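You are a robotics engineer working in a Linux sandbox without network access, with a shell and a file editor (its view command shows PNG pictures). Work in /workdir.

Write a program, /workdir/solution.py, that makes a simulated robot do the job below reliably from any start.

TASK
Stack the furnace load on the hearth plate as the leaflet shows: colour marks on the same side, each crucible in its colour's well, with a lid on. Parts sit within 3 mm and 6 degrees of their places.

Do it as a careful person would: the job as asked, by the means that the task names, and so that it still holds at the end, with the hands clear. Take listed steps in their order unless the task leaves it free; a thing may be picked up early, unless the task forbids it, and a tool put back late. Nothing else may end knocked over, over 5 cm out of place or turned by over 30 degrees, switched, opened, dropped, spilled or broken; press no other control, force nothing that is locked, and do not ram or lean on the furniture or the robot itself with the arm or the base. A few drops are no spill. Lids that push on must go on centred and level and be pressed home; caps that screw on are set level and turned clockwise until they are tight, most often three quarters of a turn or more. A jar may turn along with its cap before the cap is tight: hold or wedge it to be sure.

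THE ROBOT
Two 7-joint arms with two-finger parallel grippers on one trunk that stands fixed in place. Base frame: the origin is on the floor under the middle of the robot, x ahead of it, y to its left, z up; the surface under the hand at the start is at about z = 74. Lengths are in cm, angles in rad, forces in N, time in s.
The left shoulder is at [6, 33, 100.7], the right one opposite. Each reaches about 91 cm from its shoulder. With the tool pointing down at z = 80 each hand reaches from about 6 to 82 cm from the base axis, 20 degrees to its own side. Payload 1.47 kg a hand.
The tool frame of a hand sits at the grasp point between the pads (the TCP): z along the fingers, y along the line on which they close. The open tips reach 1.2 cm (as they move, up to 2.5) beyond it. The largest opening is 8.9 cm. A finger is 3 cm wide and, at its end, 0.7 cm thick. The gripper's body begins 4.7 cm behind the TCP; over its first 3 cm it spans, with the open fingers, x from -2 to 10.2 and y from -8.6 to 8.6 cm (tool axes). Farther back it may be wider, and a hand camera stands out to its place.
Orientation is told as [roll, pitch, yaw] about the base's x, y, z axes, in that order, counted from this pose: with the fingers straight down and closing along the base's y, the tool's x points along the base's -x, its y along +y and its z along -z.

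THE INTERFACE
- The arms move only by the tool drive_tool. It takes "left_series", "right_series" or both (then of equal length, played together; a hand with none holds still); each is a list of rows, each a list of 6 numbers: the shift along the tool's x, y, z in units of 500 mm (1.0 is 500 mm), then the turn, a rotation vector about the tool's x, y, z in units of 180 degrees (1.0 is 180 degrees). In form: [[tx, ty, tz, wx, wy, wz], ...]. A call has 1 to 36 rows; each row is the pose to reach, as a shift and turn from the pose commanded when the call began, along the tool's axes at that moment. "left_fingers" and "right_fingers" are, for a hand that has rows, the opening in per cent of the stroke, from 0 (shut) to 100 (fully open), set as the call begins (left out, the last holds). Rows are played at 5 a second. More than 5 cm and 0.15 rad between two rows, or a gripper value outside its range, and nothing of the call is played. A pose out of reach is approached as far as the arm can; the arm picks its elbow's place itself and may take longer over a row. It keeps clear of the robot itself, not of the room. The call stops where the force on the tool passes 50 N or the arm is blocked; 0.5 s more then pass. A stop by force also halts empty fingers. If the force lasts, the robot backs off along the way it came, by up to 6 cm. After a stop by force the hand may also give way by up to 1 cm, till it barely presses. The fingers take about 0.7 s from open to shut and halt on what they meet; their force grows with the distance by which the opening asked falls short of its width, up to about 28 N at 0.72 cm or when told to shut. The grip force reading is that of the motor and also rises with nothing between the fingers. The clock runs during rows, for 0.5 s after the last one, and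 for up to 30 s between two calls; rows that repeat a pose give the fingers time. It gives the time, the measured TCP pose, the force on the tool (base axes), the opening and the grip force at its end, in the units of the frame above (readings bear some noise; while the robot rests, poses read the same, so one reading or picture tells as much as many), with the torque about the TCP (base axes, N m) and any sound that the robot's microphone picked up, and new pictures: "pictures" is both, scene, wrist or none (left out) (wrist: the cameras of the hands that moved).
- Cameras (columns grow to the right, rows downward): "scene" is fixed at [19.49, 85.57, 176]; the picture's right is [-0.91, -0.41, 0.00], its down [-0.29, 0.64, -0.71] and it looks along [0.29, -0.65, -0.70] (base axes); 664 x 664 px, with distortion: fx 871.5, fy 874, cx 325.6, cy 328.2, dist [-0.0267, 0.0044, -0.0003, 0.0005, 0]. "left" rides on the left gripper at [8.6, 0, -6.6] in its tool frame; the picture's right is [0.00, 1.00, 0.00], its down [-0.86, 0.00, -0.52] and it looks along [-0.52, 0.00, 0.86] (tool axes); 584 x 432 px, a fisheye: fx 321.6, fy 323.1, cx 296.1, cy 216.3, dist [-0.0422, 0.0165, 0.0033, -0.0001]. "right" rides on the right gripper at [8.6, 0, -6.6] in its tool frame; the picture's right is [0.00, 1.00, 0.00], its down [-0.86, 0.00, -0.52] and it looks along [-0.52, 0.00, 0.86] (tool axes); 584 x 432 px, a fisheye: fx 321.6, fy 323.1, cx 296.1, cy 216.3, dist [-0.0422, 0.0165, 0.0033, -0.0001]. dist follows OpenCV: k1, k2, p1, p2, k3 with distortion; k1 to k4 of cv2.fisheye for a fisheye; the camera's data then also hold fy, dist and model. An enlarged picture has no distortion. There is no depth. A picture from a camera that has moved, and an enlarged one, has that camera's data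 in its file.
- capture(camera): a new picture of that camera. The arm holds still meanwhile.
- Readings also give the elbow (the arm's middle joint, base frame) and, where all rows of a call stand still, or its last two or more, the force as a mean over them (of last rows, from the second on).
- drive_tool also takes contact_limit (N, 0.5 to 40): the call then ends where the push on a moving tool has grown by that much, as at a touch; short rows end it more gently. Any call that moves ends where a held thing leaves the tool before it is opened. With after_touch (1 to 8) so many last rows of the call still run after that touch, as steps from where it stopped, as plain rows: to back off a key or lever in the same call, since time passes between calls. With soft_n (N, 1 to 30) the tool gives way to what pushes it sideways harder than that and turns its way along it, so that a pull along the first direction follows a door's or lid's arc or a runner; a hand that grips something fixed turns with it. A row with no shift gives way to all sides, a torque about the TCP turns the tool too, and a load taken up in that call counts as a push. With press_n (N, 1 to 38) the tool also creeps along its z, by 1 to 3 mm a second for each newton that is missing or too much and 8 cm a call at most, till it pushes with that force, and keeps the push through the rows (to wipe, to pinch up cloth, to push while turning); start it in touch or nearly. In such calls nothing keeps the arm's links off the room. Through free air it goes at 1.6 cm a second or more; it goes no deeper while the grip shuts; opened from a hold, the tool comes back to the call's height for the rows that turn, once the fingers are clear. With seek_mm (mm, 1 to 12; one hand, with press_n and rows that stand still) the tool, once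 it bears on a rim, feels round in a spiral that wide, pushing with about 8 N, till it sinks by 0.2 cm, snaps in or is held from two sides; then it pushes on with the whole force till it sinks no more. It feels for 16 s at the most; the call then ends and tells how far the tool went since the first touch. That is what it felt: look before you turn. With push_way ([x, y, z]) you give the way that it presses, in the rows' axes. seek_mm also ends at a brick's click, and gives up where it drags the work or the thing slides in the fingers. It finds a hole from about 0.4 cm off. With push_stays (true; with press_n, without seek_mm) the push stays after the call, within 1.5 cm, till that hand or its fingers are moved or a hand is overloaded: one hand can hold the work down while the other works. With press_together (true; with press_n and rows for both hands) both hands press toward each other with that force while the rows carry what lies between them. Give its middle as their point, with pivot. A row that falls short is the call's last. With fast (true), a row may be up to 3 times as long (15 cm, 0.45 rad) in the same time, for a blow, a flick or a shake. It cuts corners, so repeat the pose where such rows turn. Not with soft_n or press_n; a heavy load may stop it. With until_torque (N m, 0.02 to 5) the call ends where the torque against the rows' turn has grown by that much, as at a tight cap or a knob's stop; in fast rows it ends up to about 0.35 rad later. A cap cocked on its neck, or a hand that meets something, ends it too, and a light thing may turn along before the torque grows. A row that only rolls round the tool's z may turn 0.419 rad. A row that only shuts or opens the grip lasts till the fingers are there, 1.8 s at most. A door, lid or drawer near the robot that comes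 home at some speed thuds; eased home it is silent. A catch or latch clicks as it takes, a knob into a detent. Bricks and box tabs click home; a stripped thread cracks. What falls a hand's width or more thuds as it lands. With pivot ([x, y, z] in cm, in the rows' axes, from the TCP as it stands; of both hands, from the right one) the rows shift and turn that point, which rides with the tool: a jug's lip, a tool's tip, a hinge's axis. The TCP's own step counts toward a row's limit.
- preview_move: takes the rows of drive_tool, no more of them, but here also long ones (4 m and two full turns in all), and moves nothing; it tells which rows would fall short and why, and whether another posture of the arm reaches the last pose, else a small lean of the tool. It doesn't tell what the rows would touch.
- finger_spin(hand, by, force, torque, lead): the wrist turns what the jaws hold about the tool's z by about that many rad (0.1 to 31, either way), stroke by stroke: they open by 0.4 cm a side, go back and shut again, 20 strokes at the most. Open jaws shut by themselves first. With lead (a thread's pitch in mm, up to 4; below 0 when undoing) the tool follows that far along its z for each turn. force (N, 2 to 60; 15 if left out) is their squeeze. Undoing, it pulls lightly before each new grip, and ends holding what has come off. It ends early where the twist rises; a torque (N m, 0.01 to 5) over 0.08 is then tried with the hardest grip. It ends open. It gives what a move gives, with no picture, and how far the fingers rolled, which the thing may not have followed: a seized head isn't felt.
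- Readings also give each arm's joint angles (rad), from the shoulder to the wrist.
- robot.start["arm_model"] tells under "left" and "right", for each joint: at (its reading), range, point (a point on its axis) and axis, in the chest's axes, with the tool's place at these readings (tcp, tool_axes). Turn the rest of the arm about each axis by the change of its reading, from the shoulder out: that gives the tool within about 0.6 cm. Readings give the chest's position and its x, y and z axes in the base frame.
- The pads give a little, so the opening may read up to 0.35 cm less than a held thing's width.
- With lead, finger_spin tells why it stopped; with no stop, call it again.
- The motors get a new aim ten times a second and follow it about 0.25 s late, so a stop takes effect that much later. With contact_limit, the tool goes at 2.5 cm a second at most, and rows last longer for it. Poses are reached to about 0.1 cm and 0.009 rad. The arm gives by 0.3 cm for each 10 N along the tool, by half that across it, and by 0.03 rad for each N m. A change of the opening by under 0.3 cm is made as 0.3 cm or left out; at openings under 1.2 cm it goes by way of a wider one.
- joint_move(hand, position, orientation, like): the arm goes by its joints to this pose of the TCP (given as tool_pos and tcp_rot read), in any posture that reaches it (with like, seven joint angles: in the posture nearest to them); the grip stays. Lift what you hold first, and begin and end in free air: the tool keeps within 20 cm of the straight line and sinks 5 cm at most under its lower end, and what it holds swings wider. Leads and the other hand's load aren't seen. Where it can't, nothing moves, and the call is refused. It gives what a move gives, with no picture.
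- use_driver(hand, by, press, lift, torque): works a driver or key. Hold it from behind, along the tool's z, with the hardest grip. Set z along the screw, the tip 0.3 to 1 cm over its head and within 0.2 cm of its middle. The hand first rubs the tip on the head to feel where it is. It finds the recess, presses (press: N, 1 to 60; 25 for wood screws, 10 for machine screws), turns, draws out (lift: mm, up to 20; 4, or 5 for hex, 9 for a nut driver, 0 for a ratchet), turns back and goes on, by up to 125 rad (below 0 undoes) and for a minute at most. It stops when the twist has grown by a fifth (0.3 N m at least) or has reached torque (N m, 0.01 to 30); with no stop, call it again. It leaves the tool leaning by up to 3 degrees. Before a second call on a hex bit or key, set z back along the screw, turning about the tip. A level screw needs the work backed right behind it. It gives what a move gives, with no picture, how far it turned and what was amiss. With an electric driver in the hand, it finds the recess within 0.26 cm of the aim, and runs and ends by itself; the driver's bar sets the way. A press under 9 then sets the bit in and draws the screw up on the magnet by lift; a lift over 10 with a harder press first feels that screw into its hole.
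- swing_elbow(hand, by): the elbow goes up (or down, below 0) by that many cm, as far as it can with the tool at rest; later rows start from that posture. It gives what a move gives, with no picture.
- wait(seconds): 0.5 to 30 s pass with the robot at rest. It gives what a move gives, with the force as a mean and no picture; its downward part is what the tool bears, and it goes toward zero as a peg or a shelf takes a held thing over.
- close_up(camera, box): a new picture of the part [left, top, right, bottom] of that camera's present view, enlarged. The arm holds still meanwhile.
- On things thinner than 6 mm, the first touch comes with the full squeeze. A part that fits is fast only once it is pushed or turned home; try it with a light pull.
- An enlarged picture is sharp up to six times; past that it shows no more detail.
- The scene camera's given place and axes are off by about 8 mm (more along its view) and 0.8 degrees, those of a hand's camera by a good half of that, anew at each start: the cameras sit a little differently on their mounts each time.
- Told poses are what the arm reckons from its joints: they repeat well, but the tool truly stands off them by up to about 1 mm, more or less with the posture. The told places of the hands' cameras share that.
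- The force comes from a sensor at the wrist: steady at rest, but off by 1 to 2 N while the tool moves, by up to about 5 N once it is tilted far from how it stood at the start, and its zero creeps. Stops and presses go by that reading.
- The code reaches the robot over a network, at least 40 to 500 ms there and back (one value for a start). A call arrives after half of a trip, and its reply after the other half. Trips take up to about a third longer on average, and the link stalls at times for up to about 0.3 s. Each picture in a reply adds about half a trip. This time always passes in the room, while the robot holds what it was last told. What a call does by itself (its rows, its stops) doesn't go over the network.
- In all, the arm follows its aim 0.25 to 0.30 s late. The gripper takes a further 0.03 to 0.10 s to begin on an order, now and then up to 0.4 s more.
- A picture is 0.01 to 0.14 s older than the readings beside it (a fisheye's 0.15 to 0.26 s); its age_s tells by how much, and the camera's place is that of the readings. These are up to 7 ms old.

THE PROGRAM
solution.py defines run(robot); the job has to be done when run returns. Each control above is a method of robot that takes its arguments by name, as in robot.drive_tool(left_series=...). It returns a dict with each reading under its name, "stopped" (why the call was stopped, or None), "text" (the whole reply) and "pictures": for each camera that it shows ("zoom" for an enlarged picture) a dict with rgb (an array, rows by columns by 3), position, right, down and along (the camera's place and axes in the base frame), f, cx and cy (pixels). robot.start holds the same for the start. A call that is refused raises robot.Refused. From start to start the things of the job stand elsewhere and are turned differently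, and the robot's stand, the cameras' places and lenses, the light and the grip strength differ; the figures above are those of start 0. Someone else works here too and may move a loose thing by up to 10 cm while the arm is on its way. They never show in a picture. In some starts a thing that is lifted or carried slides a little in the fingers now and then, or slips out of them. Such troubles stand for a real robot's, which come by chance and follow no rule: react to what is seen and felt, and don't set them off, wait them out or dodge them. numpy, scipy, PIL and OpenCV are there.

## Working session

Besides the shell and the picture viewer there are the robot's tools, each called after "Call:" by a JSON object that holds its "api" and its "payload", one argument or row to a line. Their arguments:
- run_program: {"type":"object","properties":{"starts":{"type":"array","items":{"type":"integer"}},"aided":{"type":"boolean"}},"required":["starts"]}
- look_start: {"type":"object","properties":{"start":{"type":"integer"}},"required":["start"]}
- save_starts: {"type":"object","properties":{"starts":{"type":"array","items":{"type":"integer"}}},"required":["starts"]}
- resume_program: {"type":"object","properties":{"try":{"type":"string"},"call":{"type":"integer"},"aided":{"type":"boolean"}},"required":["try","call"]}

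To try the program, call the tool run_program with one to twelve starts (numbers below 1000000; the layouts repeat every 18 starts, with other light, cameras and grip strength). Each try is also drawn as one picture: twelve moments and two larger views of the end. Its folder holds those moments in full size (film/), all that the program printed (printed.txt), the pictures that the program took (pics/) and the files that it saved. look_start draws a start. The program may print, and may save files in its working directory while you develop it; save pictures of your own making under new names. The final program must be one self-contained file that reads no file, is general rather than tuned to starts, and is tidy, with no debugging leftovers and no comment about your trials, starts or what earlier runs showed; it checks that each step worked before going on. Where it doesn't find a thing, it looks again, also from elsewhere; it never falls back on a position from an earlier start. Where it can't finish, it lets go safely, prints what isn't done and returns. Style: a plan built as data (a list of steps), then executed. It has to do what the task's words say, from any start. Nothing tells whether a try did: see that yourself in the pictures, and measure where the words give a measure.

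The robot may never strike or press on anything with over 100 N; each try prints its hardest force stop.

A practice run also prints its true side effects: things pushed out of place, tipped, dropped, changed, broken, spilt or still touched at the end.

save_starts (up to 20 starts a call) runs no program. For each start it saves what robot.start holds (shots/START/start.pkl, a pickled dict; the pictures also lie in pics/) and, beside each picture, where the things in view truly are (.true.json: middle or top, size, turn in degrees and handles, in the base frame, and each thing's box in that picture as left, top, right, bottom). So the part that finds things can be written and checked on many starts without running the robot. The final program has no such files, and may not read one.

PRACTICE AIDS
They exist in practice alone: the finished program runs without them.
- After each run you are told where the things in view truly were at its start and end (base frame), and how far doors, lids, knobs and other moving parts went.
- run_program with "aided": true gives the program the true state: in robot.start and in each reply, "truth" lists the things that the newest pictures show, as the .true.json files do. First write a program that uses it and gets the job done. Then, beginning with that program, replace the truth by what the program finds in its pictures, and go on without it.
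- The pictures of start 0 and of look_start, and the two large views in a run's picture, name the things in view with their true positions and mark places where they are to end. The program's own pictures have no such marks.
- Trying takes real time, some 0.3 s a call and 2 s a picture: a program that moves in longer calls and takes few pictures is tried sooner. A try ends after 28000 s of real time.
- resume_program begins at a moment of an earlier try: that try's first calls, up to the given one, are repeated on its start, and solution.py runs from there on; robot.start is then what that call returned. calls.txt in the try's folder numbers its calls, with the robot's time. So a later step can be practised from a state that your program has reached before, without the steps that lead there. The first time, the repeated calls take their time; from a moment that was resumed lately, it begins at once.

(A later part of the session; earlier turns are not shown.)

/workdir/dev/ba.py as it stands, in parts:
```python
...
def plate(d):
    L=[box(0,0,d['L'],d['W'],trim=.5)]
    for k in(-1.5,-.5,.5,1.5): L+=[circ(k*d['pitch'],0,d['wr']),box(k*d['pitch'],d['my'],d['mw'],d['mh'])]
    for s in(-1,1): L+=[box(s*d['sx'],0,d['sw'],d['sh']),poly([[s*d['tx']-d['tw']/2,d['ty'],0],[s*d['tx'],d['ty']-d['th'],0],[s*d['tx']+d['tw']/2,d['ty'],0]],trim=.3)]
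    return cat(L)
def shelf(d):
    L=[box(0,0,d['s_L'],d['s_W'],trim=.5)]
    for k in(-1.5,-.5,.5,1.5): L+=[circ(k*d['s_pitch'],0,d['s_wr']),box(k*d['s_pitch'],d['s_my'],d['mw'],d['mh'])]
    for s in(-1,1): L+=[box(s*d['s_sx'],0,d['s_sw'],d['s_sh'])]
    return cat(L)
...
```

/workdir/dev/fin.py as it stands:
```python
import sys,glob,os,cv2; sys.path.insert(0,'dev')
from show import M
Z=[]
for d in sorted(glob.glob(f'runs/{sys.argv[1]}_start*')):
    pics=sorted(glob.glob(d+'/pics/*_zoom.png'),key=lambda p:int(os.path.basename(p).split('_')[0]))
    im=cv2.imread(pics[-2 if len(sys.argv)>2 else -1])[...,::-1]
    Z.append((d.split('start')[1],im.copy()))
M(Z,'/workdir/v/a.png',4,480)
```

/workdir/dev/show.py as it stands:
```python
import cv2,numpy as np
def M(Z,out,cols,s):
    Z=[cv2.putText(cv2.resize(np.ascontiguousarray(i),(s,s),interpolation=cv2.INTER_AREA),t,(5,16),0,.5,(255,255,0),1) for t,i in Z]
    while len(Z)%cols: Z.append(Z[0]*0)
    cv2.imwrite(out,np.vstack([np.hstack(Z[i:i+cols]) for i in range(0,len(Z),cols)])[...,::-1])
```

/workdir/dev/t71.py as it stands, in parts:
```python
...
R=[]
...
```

Call:
{"api": "run_program", "payload": {
  "starts": [500016,500017,500018,500019,500020,500021,500022,500023,500024,500025,500026,500027]
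}}

```text
start 500016: the program ran to its end; ended at 903 s after 411 calls; force stops 0; side effects: none; picture: runs/042_start500016/film.png
truly, at the start (base frame, cm): hearth plate middle [63.8, -1.8, 75.5], turned -88.0 degrees; kiln shelf middle [76.5, -3.0, 75.1], turned -90.0 degrees; kiln prop middle [76.1, 24.1, 78.4], turned -163.0 degrees; kiln prop middle [75.4, -37.3, 78.4], turned -94.0 degrees; firing ring middle [70.0, 36.9, 75.0], turned -90.0 degrees; red powder crucible middle [58.6, 30.5, 76.0], turned 157.0 degrees; crucible lid middle [68.8, 24.8, 75.5], turned 55.0 degrees; green powder crucible middle [77.6, 31.3, 76.4], turned -116.0 degrees; crucible lid middle [70.0, 17.9, 75.5], turned -90.0 degrees; yellow powder crucible middle [69.7, -36.9, 76.4], turned -94.0 degrees; crucible lid middle [65.3, 19.0, 75.5], turned 80.0 degrees; blue powder crucible middle [64.3, -23.7, 76.4], turned -94.0 degrees; crucible lid middle [76.0, 16.1, 75.6], turned -94.0 degrees; black powder crucible middle [58.4, 22.3, 76.0], turned -129.0 degrees; crucible lid middle [63.5, -36.5, 75.5], turned -94.0 degrees; pink powder crucible middle [68.2, 30.6, 76.4], turned -107.0 degrees
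truly, at the end (base frame, cm): hearth plate middle [63.8, -1.8, 75.5], turned -88.0 degrees; kiln shelf middle [63.8, -1.7, 82.7], turned -88.0 degrees; kiln prop middle [63.5, 9.8, 79.2], turned 92.0 degrees; kiln prop middle [64.1, -13.4, 79.2], turned -88.0 degrees; firing ring middle [60.2, -1.8, 76.6], turned -143.0 degrees; red powder crucible middle [63.5, 5.4, 77.5], turned 83.0 degrees; crucible lid middle [63.7, 5.4, 86.7], turned 58.0 degrees; green powder crucible middle [63.7, 0.6, 77.5], turned -57.0 degrees; crucible lid middle [63.8, 0.6, 79.6], turned -134.0 degrees; yellow powder crucible middle [63.9, -4.2, 77.5], turned -151.0 degrees; crucible lid middle [63.6, 5.4, 79.6], turned 97.0 degrees; blue powder crucible middle [64.0, -8.9, 77.5], turned -59.0 degrees; crucible lid middle [63.9, 0.6, 86.7], turned -106.0 degrees; black powder crucible middle [63.6, 5.4, 84.6], turned -138.0 degrees; crucible lid middle [64.0, -8.9, 79.6], turned -32.0 degrees; pink powder crucible middle [63.8, 0.6, 84.6], turned -167.0 degrees
firing ring: the part is not between the fingers

start 500017: the program ran to its end; ended at 839 s after 403 calls; force stops 0; side effects: none; picture: runs/042_start500017/film.png
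truly, at the start (base frame, cm): hearth plate middle [62.6, -12.2, 75.5], turned -91.0 degrees; kiln shelf middle [76.5, -13.0, 75.1], turned -90.0 degrees; kiln prop middle [75.8, 20.7, 78.4], turned -90.0 degrees; kiln prop middle [74.2, -47.0, 78.4], turned -90.0 degrees; firing ring middle [70.0, 26.9, 75.0], turned -90.0 degrees; red powder crucible middle [75.9, 16.4, 76.4], turned -156.0 degrees; crucible lid middle [63.8, 14.3, 75.5], turned -90.0 degrees; green powder crucible middle [61.7, 19.5, 76.4], turned -162.0 degrees; crucible lid middle [72.0, 6.2, 75.6], turned 34.0 degrees; yellow powder crucible middle [68.4, -47.0, 76.4], turned -90.0 degrees; crucible lid middle [78.1, 7.3, 75.5], turned 174.0 degrees; blue powder crucible middle [62.2, -34.2, 76.4], turned -90.0 degrees; crucible lid middle [58.8, 11.9, 75.3], turned 143.0 degrees; black powder crucible middle [63.8, 7.9, 76.4], turned -90.0 degrees; crucible lid middle [62.2, -47.0, 75.5], turned -90.0 degrees; pink powder crucible middle [70.0, 20.7, 76.4], turned -90.0 degrees
truly, at the end (base frame, cm): hearth plate middle [62.6, -12.2, 75.5], turned -91.0 degrees; kiln shelf middle [62.6, -12.2, 82.7], turned -91.0 degrees; kiln prop middle [62.8, -0.6, 79.2], turned -91.0 degrees; kiln prop middle [62.5, -23.8, 79.2], turned -91.0 degrees; firing ring middle [59.1, -12.1, 76.6], turned -121.0 degrees; red powder crucible middle [62.8, -5.0, 77.5], turned 132.0 degrees; crucible lid middle [62.6, -14.7, 86.7], turned -122.0 degrees; green powder crucible middle [62.7, -9.9, 77.5], turned 153.0 degrees; crucible lid middle [62.7, -9.9, 86.7], turned 31.0 degrees; yellow powder crucible middle [62.6, -14.6, 77.5], turned -135.0 degrees; crucible lid middle [62.5, -19.5, 86.7], turned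 144.0 degrees; blue powder crucible middle [62.6, -19.4, 77.5], turned -11.0 degrees; crucible lid middle [62.8, -5.0, 79.6], turned 141.0 degrees; black powder crucible middle [62.8, -5.1, 84.6], turned -74.0 degrees; crucible lid middle [62.9, -5.1, 86.7], turned -60.0 degrees; pink powder crucible middle [62.7, -9.9, 84.6], turned -147.0 degrees

start 500018: the program ran to its end; ended at 832 s after 403 calls; force stops 0; side effects: none; picture: runs/042_start500018/film.png
truly, at the start (base frame, cm): hearth plate middle [57.8, 5.9, 75.5], turned -98.0 degrees; kiln shelf middle [71.5, 7.0, 75.1], turned -90.0 degrees; kiln prop middle [69.5, 39.0, 78.4], turned 157.0 degrees; kiln prop middle [69.9, -27.8, 78.4], turned -94.0 degrees; firing ring middle [65.0, 46.9, 75.0], turned -90.0 degrees; red powder crucible middle [65.0, 34.3, 76.4], turned -90.0 degrees; crucible lid middle [58.8, 34.3, 75.5], turned -90.0 degrees; green powder crucible middle [58.8, 40.7, 76.4], turned -90.0 degrees; crucible lid middle [70.3, 32.7, 75.5], turned -53.0 degrees; yellow powder crucible middle [64.1, -27.4, 76.4], turned -94.0 degrees; crucible lid middle [53.8, 26.3, 75.3], turned 146.0 degrees; blue powder crucible middle [58.7, -14.3, 76.4], turned -94.0 degrees; crucible lid middle [71.2, 27.9, 75.5], turned -90.0 degrees; black powder crucible middle [64.2, 28.7, 76.4], turned -70.0 degrees; crucible lid middle [57.9, -27.0, 75.5], turned -94.0 degrees; pink powder crucible middle [65.0, 40.7, 76.4], turned -90.0 degrees
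truly, at the end (base frame, cm): hearth plate middle [57.8, 5.9, 75.5], turned -98.0 degrees; kiln shelf middle [57.9, 5.9, 82.7], turned -98.0 degrees; kiln prop middle [59.5, 17.4, 79.2], turned 82.0 degrees; kiln prop middle [56.3, -5.6, 79.2], turned -98.0 degrees; firing ring middle [54.3, 6.4, 76.6], turned -142.0 degrees; red powder crucible middle [58.9, 13.0, 77.5], turned -128.0 degrees; crucible lid middle [59.0, 13.0, 79.6], turned -97.0 degrees; green powder crucible middle [58.2, 8.3, 77.5], turned -40.0 degrees; crucible lid middle [58.2, 8.2, 86.7], turned -120.0 degrees; yellow powder crucible middle [57.6, 3.5, 77.5], turned 17.0 degrees; crucible lid middle [56.9, -1.2, 86.7], turned 78.0 degrees; blue powder crucible middle [56.9, -1.2, 77.5], turned -56.0 degrees; crucible lid middle [59.0, 13.0, 86.7], turned -128.0 degrees; black powder crucible middle [58.9, 13.0, 84.6], turned -92.0 degrees; crucible lid middle [57.6, 3.6, 86.7], turned -27.0 degrees; pink powder crucible middle [58.2, 8.2, 84.6], turned -156.0 degrees

start 500019: the program ran to its end; ended at 939 s after 401 calls; force stops 0; side effects: none; picture: runs/042_start500019/film.png
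truly, at the start (base frame, cm): hearth plate middle [56.2, -7.2, 75.5], turned -85.0 degrees; kiln shelf middle [71.5, -8.0, 75.1], turned -90.0 degrees; kiln prop middle [70.9, 25.5, 78.4], turned -90.0 degrees; kiln prop middle [70.0, -40.8, 78.4], turned -91.0 degrees; firing ring middle [65.1, 31.7, 75.0], turned -90.0 degrees; red powder crucible middle [63.5, 18.7, 76.4], turned 20.0 degrees; crucible lid middle [65.7, 26.4, 75.5], turned -10.0 degrees; green powder crucible middle [58.9, 25.6, 76.4], turned -90.0 degrees; crucible lid middle [65.0, 12.7, 75.5], turned -90.0 degrees; yellow powder crucible middle [64.2, -40.7, 76.4], turned -91.0 degrees; crucible lid middle [70.1, 21.6, 75.5], turned -166.0 degrees; blue powder crucible middle [58.2, -27.8, 76.4], turned -91.0 degrees; crucible lid middle [73.5, 10.8, 75.6], turned 134.0 degrees; black powder crucible middle [53.3, 25.2, 76.0], turned 28.0 degrees; crucible lid middle [58.0, -40.6, 75.5], turned -91.0 degrees; pink powder crucible middle [58.1, 13.0, 76.4], turned 54.0 degrees
truly, at the end (base frame, cm): hearth plate middle [56.2, -7.2, 75.5], turned -85.0 degrees; kiln shelf middle [56.2, -7.1, 82.7], turned -86.0 degrees; kiln prop middle [55.3, 4.4, 79.2], turned -85.0 degrees; kiln prop middle [57.2, -18.7, 79.2], turned -85.0 degrees; firing ring middle [52.6, -7.4, 76.6], turned -101.0 degrees; red powder crucible middle [55.6, -0.1, 77.5], turned -37.0 degrees; crucible lid middle [56.1, -4.8, 86.7], turned -81.0 degrees; green powder crucible middle [56.0, -4.8, 77.5], turned -130.0 degrees; crucible lid middle [55.7, -0.1, 79.6], turned -130.0 degrees; yellow powder crucible middle [56.4, -9.6, 77.5], turned -12.0 degrees; crucible lid middle [55.6, 0.1, 86.7], turned 173.0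 degrees; blue powder crucible middle [56.7, -14.3, 77.5], turned -10.0 degrees; crucible lid middle [56.8, -14.3, 86.7], turned 138.0 degrees; black powder crucible middle [55.6, 0.1, 84.6], turned 2.0 degrees; crucible lid middle [56.4, -9.4, 86.7], turned -12.0 degrees; pink powder crucible middle [56.1, -4.7, 84.6], turned 61.0 degrees

start 500020: the program ran to its end; ended at 873 s after 410 calls; force stops 0; side effects: none; picture: runs/042_start500020/film.png
truly, at the start (base frame, cm): hearth plate middle [56.7, -4.6, 75.5], turned -89.0 degrees; kiln shelf middle [69.3, -3.6, 75.1], turned -94.0 degrees; kiln prop middle [73.5, 30.4, 78.4], turned 0.0 degrees; kiln prop middle [70.9, -37.4, 78.4], turned -87.0 degrees; firing ring middle [65.0, 36.9, 75.0], turned -90.0 degrees; red powder crucible middle [73.3, 24.1, 76.4], turned 128.0 degrees; crucible lid middle [58.8, 24.3, 75.5], turned -90.0 degrees; green powder crucible middle [58.8, 30.7, 76.4], turned -90.0 degrees; crucible lid middle [65.2, 16.2, 75.6], turned 71.0 degrees; yellow powder crucible middle [65.1, -37.7, 76.4], turned -87.0 degrees; crucible lid middle [53.8, 16.2, 75.3], turned -67.0 degrees; blue powder crucible middle [58.2, -25.3, 76.4], turned -87.0 degrees; crucible lid middle [73.5, 18.5, 75.6], turned 129.0 degrees; black powder crucible middle [53.2, 28.2, 76.0], turned -179.0 degrees; crucible lid middle [58.9, -38.1, 75.5], turned -87.0 degrees; pink powder crucible middle [63.5, 29.0, 76.4], turned 1.0 degrees
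truly, at the end (base frame, cm): hearth plate middle [56.7, -4.6, 75.5], turned -89.0 degrees; kiln shelf middle [56.8, -4.6, 82.7], turned -89.0 degrees; kiln prop middle [56.6, 7.0, 79.2], turned -89.0 degrees; kiln prop middle [57.0, -16.2, 79.2], turned -89.0 degrees; firing ring middle [53.2, -4.6, 76.6], turned 169.0 degrees; red powder crucible middle [56.6, 2.6, 77.5], turned 68.0 degrees; crucible lid middle [56.9, -11.9, 86.7], turned -103.0 degrees; green powder crucible middle [56.7, -2.2, 77.5], turned 151.0 degrees; crucible lid middle [56.8, -2.3, 79.6], turned 12.0 degrees; yellow powder crucible middle [56.8, -6.9, 77.5], turned -28.0 degrees; crucible lid middle [56.6, 2.5, 79.6], turned -125.0 degrees; blue powder crucible middle [56.9, -11.8, 77.5], turned -27.0 degrees; crucible lid middle [56.8, 2.5, 86.7], turned 70.0 degrees; black powder crucible middle [56.8, 2.5, 84.6], turned 164.0 degrees; crucible lid middle [56.9, -6.9, 86.7], turned -11.0 degrees; pink powder crucible middle [56.8, -2.3, 84.6], turned -62.0 degrees
lid of the black crucible: the part is not between the fingers

start 500021: the program ran to its end; ended at 762 s after 400 calls; force stops 0; side effects: none; picture: runs/042_start500021/film.png
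truly, at the start (base frame, cm): hearth plate middle [62.8, 2.1, 75.5], turned -83.0 degrees; kiln shelf middle [76.5, 2.0, 75.1], turned -90.0 degrees; kiln prop middle [75.8, 35.7, 78.4], turned -90.0 degrees; kiln prop middle [74.1, -32.2, 78.4], turned -97.0 degrees; firing ring middle [70.0, 41.9, 75.0], turned -90.0 degrees; red powder crucible middle [58.6, 23.9, 76.0], turned 101.0 degrees; crucible lid middle [64.7, 28.1, 75.5], turned -112.0 degrees; green powder crucible middle [64.7, 33.7, 76.4], turned -37.0 degrees; crucible lid middle [58.8, 33.8, 75.3], turned 12.0 degrees; yellow powder crucible middle [68.3, -31.5, 76.4], turned -97.0 degrees; crucible lid middle [74.4, 29.5, 75.5], turned -77.0 degrees; blue powder crucible middle [63.7, -18.1, 76.4], turned -97.0 degrees; crucible lid middle [72.2, 21.5, 75.5], turned 96.0 degrees; black powder crucible middle [66.0, 22.6, 76.4], turned -23.0 degrees; crucible lid middle [62.2, -30.8, 75.5], turned -97.0 degrees; pink powder crucible middle [70.0, 35.7, 76.4], turned -90.0 degrees
truly, at the end (base frame, cm): hearth plate middle [62.8, 2.1, 75.5], turned -83.0 degrees; kiln shelf middle [62.8, 2.0, 82.7], turned -83.0 degrees; kiln prop middle [61.5, 13.6, 79.2], turned -83.0 degrees; kiln prop middle [64.3, -9.4, 79.2], turned -83.0 degrees; firing ring middle [59.3, 1.7, 76.6], turned -113.0 degrees; red powder crucible middle [62.0, 9.2, 77.5], turned 50.0 degrees; crucible lid middle [62.6, 4.4, 79.6], turned -165.0 degrees; green powder crucible middle [62.6, 4.5, 77.5], turned -150.0 degrees; crucible lid middle [62.4, 4.5, 86.7], turned -44.0 degrees; yellow powder crucible middle [63.2, -0.3, 77.5], turned -150.0 degrees; crucible lid middle [62.0, 9.1, 86.7], turned -86.0 degrees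; blue powder crucible middle [63.7, -5.0, 77.5], turned -48.0 degrees; crucible lid middle [62.0, 9.2, 79.6], turned 57.0 degrees; black powder crucible middle [62.0, 9.1, 84.6], turned -60.0 degrees; crucible lid middle [63.7, -5.0, 79.6], turned -15.0 degrees; pink powder crucible middle [62.5, 4.5, 84.6], turned -161.0 degrees

start 500022: the program ran to its end; ended at 788 s after 412 calls; force stops 0; side effects: none; picture: runs/042_start500022/film.png
truly, at the start (base frame, cm): hearth plate middle [55.9, -3.4, 75.5], turned -93.0 degrees; kiln shelf middle [71.3, -2.2, 75.1], turned -91.0 degrees; kiln prop middle [70.8, 30.7, 78.4], turned -90.0 degrees; kiln prop middle [69.9, -37.8, 78.4], turned -93.0 degrees; firing ring middle [65.0, 36.9, 75.0], turned -90.0 degrees; red powder crucible middle [70.4, 17.6, 76.4], turned -87.0 degrees; crucible lid middle [53.2, 27.9, 75.1], turned 105.0 degrees; green powder crucible middle [58.8, 30.7, 76.4], turned -90.0 degrees; crucible lid middle [65.0, 17.9, 75.5], turned -90.0 degrees; yellow powder crucible middle [64.1, -37.6, 76.4], turned -93.0 degrees; crucible lid middle [53.8, 14.2, 75.3], turned -89.0 degrees; blue powder crucible middle [58.5, -24.5, 76.4], turned -93.0 degrees; crucible lid middle [72.1, 24.3, 75.5], turned 126.0 degrees; black powder crucible middle [65.8, 25.3, 76.4], turned 25.0 degrees; crucible lid middle [57.9, -37.3, 75.5], turned -93.0 degrees; pink powder crucible middle [59.3, 18.3, 76.4], turned 156.0 degrees
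truly, at the end (base frame, cm): hearth plate middle [55.9, -3.4, 75.5], turned -93.0 degrees; kiln shelf middle [56.0, -3.3, 82.7], turned -93.0 degrees; kiln prop middle [56.6, 8.2, 79.2], turned -93.0 degrees; kiln prop middle [55.3, -14.9, 79.2], turned -93.0 degrees; firing ring middle [52.4, -3.1, 76.6], turned -123.0 degrees; red powder crucible middle [56.4, 3.7, 77.5], turned -151.0 degrees; crucible lid middle [56.5, 3.8, 86.7], turned 87.0 degrees; green powder crucible middle [56.1, -1.0, 77.5], turned -153.0 degrees; crucible lid middle [56.1, -1.1, 79.6], turned -153.0 degrees; yellow powder crucible middle [55.8, -5.7, 77.5], turned -38.0 degrees; crucible lid middle [56.4, 3.8, 79.6], turned -107.0 degrees; blue powder crucible middle [55.4, -10.6, 77.5], turned -4.0 degrees; crucible lid middle [56.1, -1.0, 86.7], turned 76.0 degrees; black powder crucible middle [56.4, 3.8, 84.6], turned -28.0 degrees; crucible lid middle [55.7, -10.5, 86.7], turned -51.0 degrees; pink powder crucible middle [56.1, -1.0, 84.6], turned 87.0 degrees
black crucible: the part is not between the fingers

start 500023: the program ran to its end; ended at 799 s after 400 calls; force stops 0; side effects: none; picture: runs/042_start500023/film.png
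truly, at the start (base frame, cm): hearth plate middle [56.5, -7.3, 75.5], turned -95.0 degrees; kiln shelf middle [69.3, -6.9, 75.1], turned -89.0 degrees; kiln prop middle [70.8, 25.7, 78.4], turned -90.0 degrees; kiln prop middle [69.7, -42.0, 78.4], turned -93.0 degrees; firing ring middle [65.0, 31.9, 75.0], turned -90.0 degrees; red powder crucible middle [65.4, 12.0, 76.4], turned -148.0 degrees; crucible lid middle [53.3, 15.9, 75.1], turned 174.0 degrees; green powder crucible middle [65.3, 21.1, 76.4], turned 180.0 degrees; crucible lid middle [53.2, 26.7, 75.1], turned -61.0 degrees; yellow powder crucible middle [63.9, -41.7, 76.4], turned -93.0 degrees; crucible lid middle [71.2, 19.3, 75.5], turned -90.0 degrees; blue powder crucible middle [58.4, -28.6, 76.4], turned -93.0 degrees; crucible lid middle [60.2, 17.8, 75.5], turned -9.0 degrees; black powder crucible middle [58.7, 24.0, 76.4], turned 110.0 degrees; crucible lid middle [57.7, -41.4, 75.5], turned -93.0 degrees; pink powder crucible middle [65.0, 25.7, 76.4], turned -90.0 degrees
truly, at the end (base frame, cm): hearth plate middle [56.5, -7.3, 75.5], turned -95.0 degrees; kiln shelf middle [56.5, -7.3, 82.7], turned -95.0 degrees; kiln prop middle [57.5, 4.2, 79.2], turned -95.0 degrees; kiln prop middle [55.5, -18.8, 79.2], turned -95.0 degrees; firing ring middle [53.0, -7.0, 76.6], turned -152.0 degrees; red powder crucible middle [57.1, -0.2, 77.5], turned 147.0 degrees; crucible lid middle [57.1, -0.2, 79.6], turned -175.0 degrees; green powder crucible middle [56.7, -5.0, 77.5], turned 114.0 degrees; crucible lid middle [56.8, -4.9, 86.7], turned -126.0 degrees; yellow powder crucible middle [56.3, -9.6, 77.5], turned 40.0 degrees; crucible lid middle [57.2, -0.2, 86.7], turned -95.0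 degrees; blue powder crucible middle [55.9, -14.4, 77.5], turned -24.0 degrees; crucible lid middle [56.7, -5.0, 79.6], turned -74.0 degrees; black powder crucible middle [57.2, -0.1, 84.6], turned 97.0 degrees; crucible lid middle [56.0, -14.4, 86.7], turned -23.0 degrees; pink powder crucible middle [56.8, -4.9, 84.6], turned -144.0 degrees

start 500024: the program ran to its end; ended at 876 s after 458 calls; force stops 0; side effects: none; picture: runs/042_start500024/film.png
truly, at the start (base frame, cm): hearth plate middle [59.3, 3.8, 75.5], turned -88.0 degrees; kiln shelf middle [71.5, 2.0, 75.1], turned -90.0 degrees; kiln prop middle [63.4, 35.0, 78.4], turned -126.0 degrees; kiln prop middle [70.8, -31.3, 78.4], turned -85.0 degrees; firing ring middle [65.0, 41.9, 75.0], turned -90.0 degrees; red powder crucible middle [69.6, 35.1, 76.4], turned -4.0 degrees; crucible lid middle [53.8, 34.9, 75.3], turned -108.0 degrees; green powder crucible middle [53.4, 26.4, 76.0], turned 123.0 degrees; crucible lid middle [65.0, 22.9, 75.5], turned -90.0 degrees; yellow powder crucible middle [65.1, -31.8, 76.4], turned -85.0 degrees; crucible lid middle [68.1, 27.4, 75.5], turned -88.0 degrees; blue powder crucible middle [57.8, -19.6, 76.4], turned -85.0 degrees; crucible lid middle [71.2, 22.9, 75.5], turned -90.0 degrees; black powder crucible middle [58.8, 22.9, 76.4], turned -90.0 degrees; crucible lid middle [58.9, -32.4, 75.5], turned -85.0 degrees; pink powder crucible middle [59.3, 29.3, 76.4], turned 149.0 degrees
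truly, at the end (base frame, cm): hearth plate middle [59.3, 3.8, 75.5], turned -88.0 degrees; kiln shelf middle [59.3, 3.7, 82.7], turned -88.0 degrees; kiln prop middle [59.0, 15.3, 79.2], turned -88.0 degrees; kiln prop middle [59.7, -7.9, 79.2], turned -88.0 degrees; firing ring middle [55.8, 3.7, 76.6], turned -133.0 degrees; red powder crucible middle [59.1, 10.9, 77.5], turned -79.0 degrees; crucible lid middle [59.4, 1.3, 86.7], turned -169.0 degrees; green powder crucible middle [59.3, 6.2, 77.5], turned -174.0 degrees; crucible lid middle [59.2, 10.9, 79.6], turned -89.0 degrees; yellow powder crucible middle [59.4, 1.5, 77.5], turned 36.0 degrees; crucible lid middle [59.2, 10.9, 86.7], turned -101.0 degrees; blue powder crucible middle [59.6, -3.4, 77.5], turned -22.0 degrees; crucible lid middle [59.4, 6.1, 79.6], turned -127.0 degrees; black powder crucible middle [59.2, 10.9, 84.6], turned -71.0 degrees; crucible lid middle [59.3, 6.1, 86.7], turned -3.0 degrees; pink powder crucible middle [59.3, 6.1, 84.6], turned 83.0 degrees
second prop: the part slipped out of the fingers
second prop: the part slipped out of the fingers
lid of the yellow crucible: the part is not between the fingers
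lid of the yellow crucible: the fingers did not close on the part

start 500025: the program ran to its end; ended at 941 s after 399 calls; force stops 0; side effects: none; picture: runs/042_start500025/film.png
truly, at the start (base frame, cm): hearth plate middle [56.5, -2.0, 75.5], turned 71.0 degrees; kiln shelf middle [71.5, -3.0, 75.1], turned -90.0 degrees; kiln prop middle [70.8, 30.7, 78.4], turned -90.0 degrees; kiln prop middle [68.7, -35.8, 78.4], turned -90.0 degrees; firing ring middle [65.0, 36.9, 75.0], turned -90.0 degrees; red powder crucible middle [57.9, 17.9, 76.4], turned -161.0 degrees; crucible lid middle [58.8, 24.3, 75.5], turned -90.0 degrees; green powder crucible middle [58.8, 30.7, 76.4], turned -90.0 degrees; crucible lid middle [53.2, 23.7, 75.1], turned 23.0 degrees; yellow powder crucible middle [62.9, -35.8, 76.4], turned -90.0 degrees; crucible lid middle [71.2, 24.3, 75.5], turned -90.0 degrees; blue powder crucible middle [56.7, -23.0, 76.4], turned -90.0 degrees; crucible lid middle [71.2, 17.9, 75.5], turned -90.0 degrees; black powder crucible middle [64.7, 16.3, 76.4], turned -114.0 degrees; crucible lid middle [56.7, -35.8, 75.5], turned -90.0 degrees; pink powder crucible middle [65.0, 30.7, 76.4], turned -90.0 degrees
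truly, at the end (base frame, cm): hearth plate middle [56.5, -2.0, 75.5], turned 71.0 degrees; kiln shelf middle [56.5, -2.0, 82.7], turned 71.0 degrees; kiln prop middle [60.2, 9.0, 79.2], turned -109.0 degrees; kiln prop middle [52.8, -13.0, 79.2], turned -109.0 degrees; firing ring middle [59.9, -3.1, 76.6], turned -151.0 degrees; red powder crucible middle [54.3, -8.8, 77.5], turned -90.0 degrees; crucible lid middle [58.9, 4.9, 79.6], turned -94.0 degrees; green powder crucible middle [55.8, -4.3, 77.5], turned -52.0 degrees; crucible lid middle [57.4, 0.3, 86.7], turned -40.0 degrees; yellow powder crucible middle [57.3, 0.3, 77.5], turned 13.0 degrees; crucible lid middle [58.9, 4.7, 86.7], turned -109.0 degrees; blue powder crucible middle [58.8, 4.9, 77.5], turned -18.0 degrees; crucible lid middle [57.4, 0.3, 79.6], turned -92.0 degrees; black powder crucible middle [54.3, -8.9, 84.6], turned 169.0 degrees; crucible lid middle [55.9, -4.3, 86.7], turned -33.0 degrees; pink powder crucible middle [55.8, -4.3, 84.6], turned -165.0 degrees

start 500026: the program ran to its end; ended at 868 s after 402 calls; force stops 0; side effects: none; picture: runs/042_start500026/film.png
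truly, at the start (base frame, cm): hearth plate middle [59.3, -4.4, 75.5], turned -89.0 degrees; kiln shelf middle [71.5, -3.0, 75.1], turned -90.0 degrees; kiln prop middle [71.6, 30.7, 78.4], turned -94.0 degrees; kiln prop middle [71.4, -36.9, 78.4], turned -89.0 degrees; firing ring middle [65.0, 36.9, 75.0], turned -90.0 degrees; red powder crucible middle [69.9, 16.6, 76.4], turned 116.0 degrees; crucible lid middle [53.8, 22.2, 75.3], turned -146.0 degrees; green powder crucible middle [58.8, 30.7, 76.4], turned -90.0 degrees; crucible lid middle [65.0, 17.9, 75.5], turned -90.0 degrees; yellow powder crucible middle [65.6, -37.0, 76.4], turned -89.0 degrees; crucible lid middle [71.2, 24.3, 75.5], turned -90.0 degrees; blue powder crucible middle [59.3, -24.2, 76.4], turned -89.0 degrees; crucible lid middle [59.9, 23.0, 75.5], turned -69.0 degrees; black powder crucible middle [65.1, 22.3, 76.4], turned -8.0 degrees; crucible lid middle [59.4, -37.0, 75.5], turned -89.0 degrees; pink powder crucible middle [53.6, 28.5, 76.0], turned -73.0 degrees
truly, at the end (base frame, cm): hearth plate middle [59.3, -4.4, 75.5], turned -89.0 degrees; kiln shelf middle [59.3, -4.4, 82.7], turned -89.0 degrees; kiln prop middle [59.0, 7.2, 79.2], turned -88.0 degrees; kiln prop middle [59.6, -16.0, 79.2], turned -89.0 degrees; firing ring middle [55.7, -4.4, 76.6], turned -132.0 degrees; red powder crucible middle [59.1, 2.8, 77.5], turned 58.0 degrees; crucible lid middle [59.6, -11.6, 86.7], turned -69.0 degrees; green powder crucible middle [59.3, -2.0, 77.5], turned 148.0 degrees; crucible lid middle [59.2, 2.8, 86.7], turned -88.0 degrees; yellow powder crucible middle [59.4, -6.7, 77.5], turned -29.0 degrees; crucible lid middle [59.4, -1.9, 86.7], turned -163.0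 degrees; blue powder crucible middle [59.5, -11.5, 77.5], turned -41.0 degrees; crucible lid middle [59.2, 2.7, 79.6], turned -113.0 degrees; black powder crucible middle [59.2, 2.7, 84.6], turned 32.0 degrees; crucible lid middle [59.5, -6.8, 86.7], turned -28.0 degrees; pink powder crucible middle [59.3, -2.0, 84.6], turned -147.0 degrees

start 500027: the program ran to its end; ended at 1025 s after 422 calls; force stops 0; side effects: none; picture: runs/042_start500027/film.png
truly, at the start (base frame, cm): hearth plate middle [57.4, 6.5, 75.5], turned -94.0 degrees; kiln shelf middle [70.1, 7.2, 75.1], turned -90.0 degrees; kiln prop middle [70.4, 40.2, 78.4], turned -89.0 degrees; kiln prop middle [70.8, -26.9, 78.4], turned -90.0 degrees; firing ring middle [64.5, 46.3, 75.0], turned -89.0 degrees; red powder crucible middle [71.2, 33.2, 76.4], turned 132.0 degrees; crucible lid middle [57.1, 32.9, 75.5], turned -172.0 degrees; green powder crucible middle [53.6, 25.6, 76.0], turned -122.0 degrees; crucible lid middle [64.9, 27.3, 75.5], turned -89.0 degrees; yellow powder crucible middle [65.0, -26.9, 76.4], turned -90.0 degrees; crucible lid middle [62.2, 39.1, 75.5], turned 149.0 degrees; blue powder crucible middle [58.8, -14.1, 76.4], turned -90.0 degrees; crucible lid middle [71.7, 26.8, 75.5], turned 78.0 degrees; black powder crucible middle [64.1, 33.4, 76.4], turned -72.0 degrees; crucible lid middle [58.8, -26.9, 75.5], turned -90.0 degrees; pink powder crucible middle [56.6, 40.1, 76.4], turned -122.0 degrees
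truly, at the end (base frame, cm): hearth plate middle [57.4, 6.5, 75.5], turned -94.0 degrees; kiln shelf middle [57.4, 6.5, 82.7], turned -93.0 degrees; kiln prop middle [58.2, 18.0, 79.2], turned -94.0 degrees; kiln prop middle [56.7, -5.1, 79.2], turned -94.0 degrees; firing ring middle [53.9, 6.8, 76.6], turned -139.0 degrees; red powder crucible middle [58.0, 13.6, 77.5], turned 54.0 degrees; crucible lid middle [57.9, 13.6, 86.7], turned 170.0 degrees; green powder crucible middle [57.6, 8.9, 77.5], turned -67.0 degrees; crucible lid middle [58.0, 13.6, 79.6], turned -92.0 degrees; yellow powder crucible middle [57.3, 4.2, 77.5], turned 26.0 degrees; crucible lid middle [57.2, -0.8, 86.7], turned 86.0 degrees; blue powder crucible middle [57.0, -0.6, 77.5], turned -34.0 degrees; crucible lid middle [57.6, 8.8, 86.7], turned -31.0 degrees; black powder crucible middle [57.9, 13.7, 84.6], turned -89.0 degrees; crucible lid middle [57.4, 4.2, 86.7], turned -19.0 degrees; pink powder crucible middle [57.6, 8.9, 84.6], turned 174.0 degrees
second prop: the part slipped out of the fingers
```

```bash
cd /workdir; python3 dev/fin.py 042; cat > /tmp/m.py <<'EOF'
import numpy as np
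# plate(x,y,yaw), shelf(x,y,yaw), props, ring, red green yellow blue, black pink, lids(x,y)
D={
16:((63.8,-1.8,-88),(63.8,-1.7,-88),[(63.5,9.8),(64.1,-13.4)],(60.2,-1.8),[(63.5,5.4),(63.7,.6),(63.9,-4.2),(64.0,-8.9)],[(63.6,5.4),(63.8,.6)],[(63.7,5.4),(63.8,.6),(63.6,5.4),(63.9,.6),(64.0,-8.9)]),
17:((62.6,-12.2,-91),(62.6,-12.2,-91),[(62.8,-.6),(62.5,-23.8)],(59.1,-12.1),[(62.8,-5.0),(62.7,-9.9),(62.6,-14.6),(62.6,-19.4)],[(62.8,-5.1),(62.7,-9.9)],[(62.6,-14.7),(62.7,-9.9),(62.5,-19.5),(62.8,-5.0),(62.9,-5.1)]),
18:((57.8,5.9,-98),(57.9,5.9,-98),[(59.5,17.4),(56.3,-5.6)],(54.3,6.4),[(58.9,13.0),(58.2,8.3),(57.6,3.5),(56.9,-1.2)],[(58.9,13.0),(58.2,8.2)],[(59.0,13.0),(58.2,8.2),(56.9,-1.2),(59.0,13.0),(57.6,3.6)]),
19:((56.2,-7.2,-85),(56.2,-7.1,-86),[(55.3,4.4),(57.2,-18.7)],(52.6,-7.4),[(55.6,-.1),(56.0,-4.8),(56.4,-9.6),(56.7,-14.3)],[(55.6,.1),(56.1,-4.7)],[(56.1,-4.8),(55.7,-.1),(55.6,.1),(56.8,-14.3),(56.4,-9.4)]),
20:((56.7,-4.6,-89),(56.8,-4.6,-89),[(56.6,7.0),(57.0,-16.2)],(53.2,-4.6),[(56.6,2.6),(56.7,-2.2),(56.8,-6.9),(56.9,-11.8)],[(56.8,2.5),(56.8,-2.3)],[(56.9,-11.9),(56.8,-2.3),(56.6,2.5),(56.8,2.5),(56.9,-6.9)]),
21:((62.8,2.1,-83),(62.8,2.0,-83),[(61.5,13.6),(64.3,-9.4)],(59.3,1.7),[(62.0,9.2),(62.6,4.5),(63.2,-.3),(63.7,-5.0)],[(62.0,9.1),(62.5,4.5)],[(62.6,4.4),(62.4,4.5),(62.0,9.1),(62.0,9.2),(63.7,-5.0)]),
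22:((55.9,-3.4,-93),(56.0,-3.3,-93),[(56.6,8.2),(55.3,-14.9)],(52.4,-3.1),[(56.4,3.7),(56.1,-1.0),(55.8,-5.7),(55.4,-10.6)],[(56.4,3.8),(56.1,-1.0)],[(56.5,3.8),(56.1,-1.1),(56.4,3.8),(56.1,-1.0),(55.7,-10.5)]),
23:((56.5,-7.3,-95),(56.5,-7.3,-95),[(57.5,4.2),(55.5,-18.8)],(53.0,-7.0),[(57.1,-.2),(56.7,-5.0),(56.3,-9.6),(55.9,-14.4)],[(57.2,-.1),(56.8,-4.9)],[(57.1,-.2),(56.8,-4.9),(57.2,-.2),(56.7,-5.0),(56.0,-14.4)]),
24:((59.3,3.8,-88),(59.3,3.7,-88),[(59.0,15.3),(59.7,-7.9)],(55.8,3.7),[(59.1,10.9),(59.3,6.2),(59.4,1.5),(59.6,-3.4)],[(59.2,10.9),(59.3,6.1)],[(59.4,1.3),(59.2,10.9),(59.2,10.9),(59.4,6.1),(59.3,6.1)]),
25:((56.5,-2.0,71),(56.5,-2.0,71),[(60.2,9.0),(52.8,-13.0)],(59.9,-3.1),[(54.3,-8.8),(55.8,-4.3),(57.3,.3),(58.8,4.9)],[(54.3,-8.9),(55.8,-4.3)],[(58.9,4.9),(57.4,.3),(58.9,4.7),(57.4,.3),(55.9,-4.3)]),
26:((59.3,-4.4,-89),(59.3,-4.4,-89),[(59.0,7.2),(59.6,-16.0)],(55.7,-4.4),[(59.1,2.8),(59.3,-2.0),(59.4,-6.7),(59.5,-11.5)],[(59.2,2.7),(59.3,-2.0)],[(59.6,-11.6),(59.2,2.8),(59.4,-1.9),(59.2,2.7),(59.5,-6.8)]),
27:((57.4,6.5,-94),(57.4,6.5,-93),[(58.2,18.0),(56.7,-5.1)],(53.9,6.8),[(58.0,13.6),(57.6,8.9),(57.3,4.2),(57.0,-.6)],[(57.9,13.7),(57.6,8.9)],[(57.9,13.6),(58.0,13.6),(57.2,-.8),(57.6,8.8),(57.4,4.2)]),
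}
W=[(-7.2,0),(-2.4,0),(2.4,0),(7.2,0)]
for s,(p,sh,props,ring,low,up,lids) in D.items():
    a=np.radians(p[2]);R=np.array([[np.cos(a),-np.sin(a)],[np.sin(a),np.cos(a)]])
    loc=lambda q:R.T@(np.array(q[:2])-p[:2]); n=np.linalg.norm
    e=[n(loc(sh))]+[min(n(loc(q)-(x,0)) for x in(-11.6,11.6)) for q in props]+[n(loc(ring)-(0,-3.5))]+[n(loc(q)-w) for q,w in zip(low,W)]+[n(loc(q)-w) for q,w in zip(up,W)]+[min(n(loc(q)-w) for w in W) for q in lids]
    print(s,'worst %.2f cm'%max(e),'at',int(np.argmax(e)),'shelf turn',sh[2]-p[2])
EOF
python3 /tmp/m.py
```

```text
16 worst 0.18 cm at 13 shelf turn 0
17 worst 0.20 cm at 14 shelf turn 0
18 worst 0.20 cm at 10 shelf turn 0
19 worst 0.19 cm at 14 shelf turn -1
20 worst 0.25 cm at 8 shelf turn 0
21 worst 0.17 cm at 8 shelf turn 0
22 worst 0.22 cm at 10 shelf turn 0
23 worst 0.15 cm at 14 shelf turn 0
24 worst 0.21 cm at 13 shelf turn 0
25 worst 0.18 cm at 14 shelf turn 0
26 worst 0.17 cm at 10 shelf turn 0
27 worst 0.32 cm at 12 shelf turn 1
```

View /workdir/v/a.png

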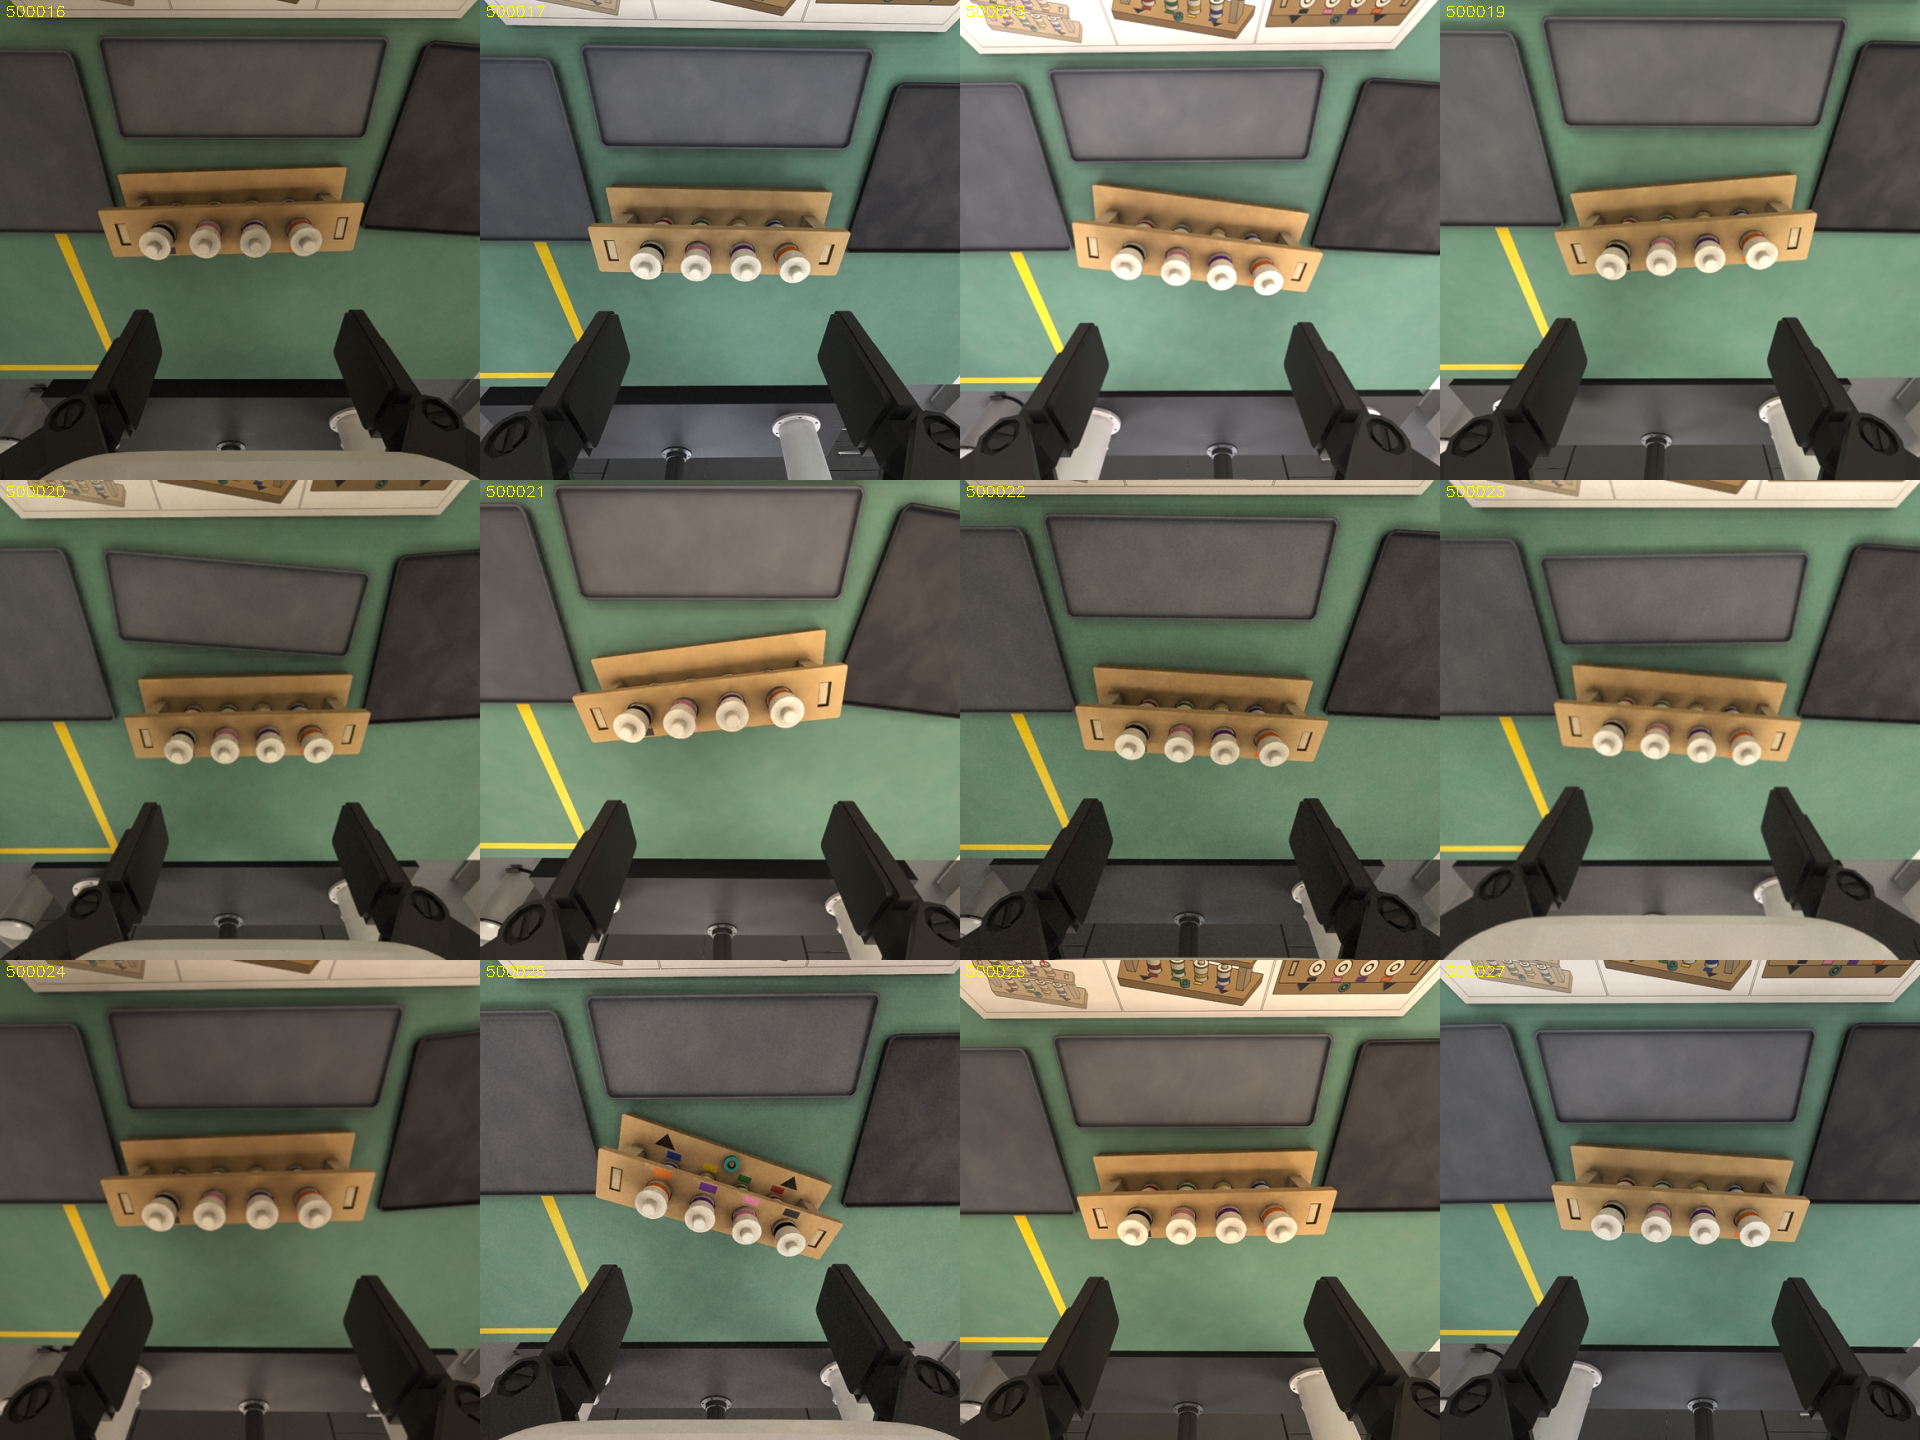

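```bash
cd /workdir; cat dev/nolog.py dev/fin.py; ls runs/042_start500027/pics | tail -4; cat $(ls runs/042_start500027/pics/*_zoom.json | sort -V | tail -1)
```

```text
import json
from lib import *
def _pics(run): return sorted(glob.glob(f'/workdir/runs/{run}/pics/*_zoom.png'),key=lambda p:int(os.path.basename(p).split('_')[0]))
def _cam(j): return rigid(j['position'],np.array([j['right'],j['down'],j['along']]).T)
def borrow(run,ref):
    """views of a run without log, mounts from a logged run of the same start"""
    R=pickle.load(open(f'/workdir/runs/{ref}/log.pkl','rb'));rp=_pics(ref)
    cams=[k['camera'] for n,k,_ in R['calls'] if n=='close_up'];mount={};nom={}
    for i,c in enumerate(cams):
        mount[c]=R['views'][i]['mount'];nom[c]=inv(R['views'][i]['tool'])@_cam(json.load(open(rp[i][:-4]+'.json')))
    P=_pics(run)
    def view(i,hand,width):
        j=json.load(open(P[i][:-4]+'.json'))
        return View(dict(j,rgb=cv2.imread(P[i])[...,::-1]),_cam(j)@inv(nom[hand]),mount[hand],width)
    return view
import sys,glob,os,cv2; sys.path.insert(0,'dev')
from show import M
Z=[]
for d in sorted(glob.glob(f'runs/{sys.argv[1]}_start*')):
    pics=sorted(glob.glob(d+'/pics/*_zoom.png'),key=lambda p:int(os.path.basename(p).split('_')[0]))
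    im=cv2.imread(pics[-2 if len(sys.argv)>2 else -1])[...,::-1]
    Z.append((d.split('start')[1],im.copy()))
M(Z,'/workdir/v/a.png',4,480)
469_zoom.json
469_zoom.png
472_zoom.json
472_zoom.png
{"position": [69.91, 6.42, 106.27], "right": [0.0004, -1.0, -0.0027], "down": [-0.8573, -0.0017, 0.5148], "along": [-0.5148, 0.0021, -0.8573], "f": 286.0, "cx": 292.0, "cy": 324.8, "age_s": 0.224}
```

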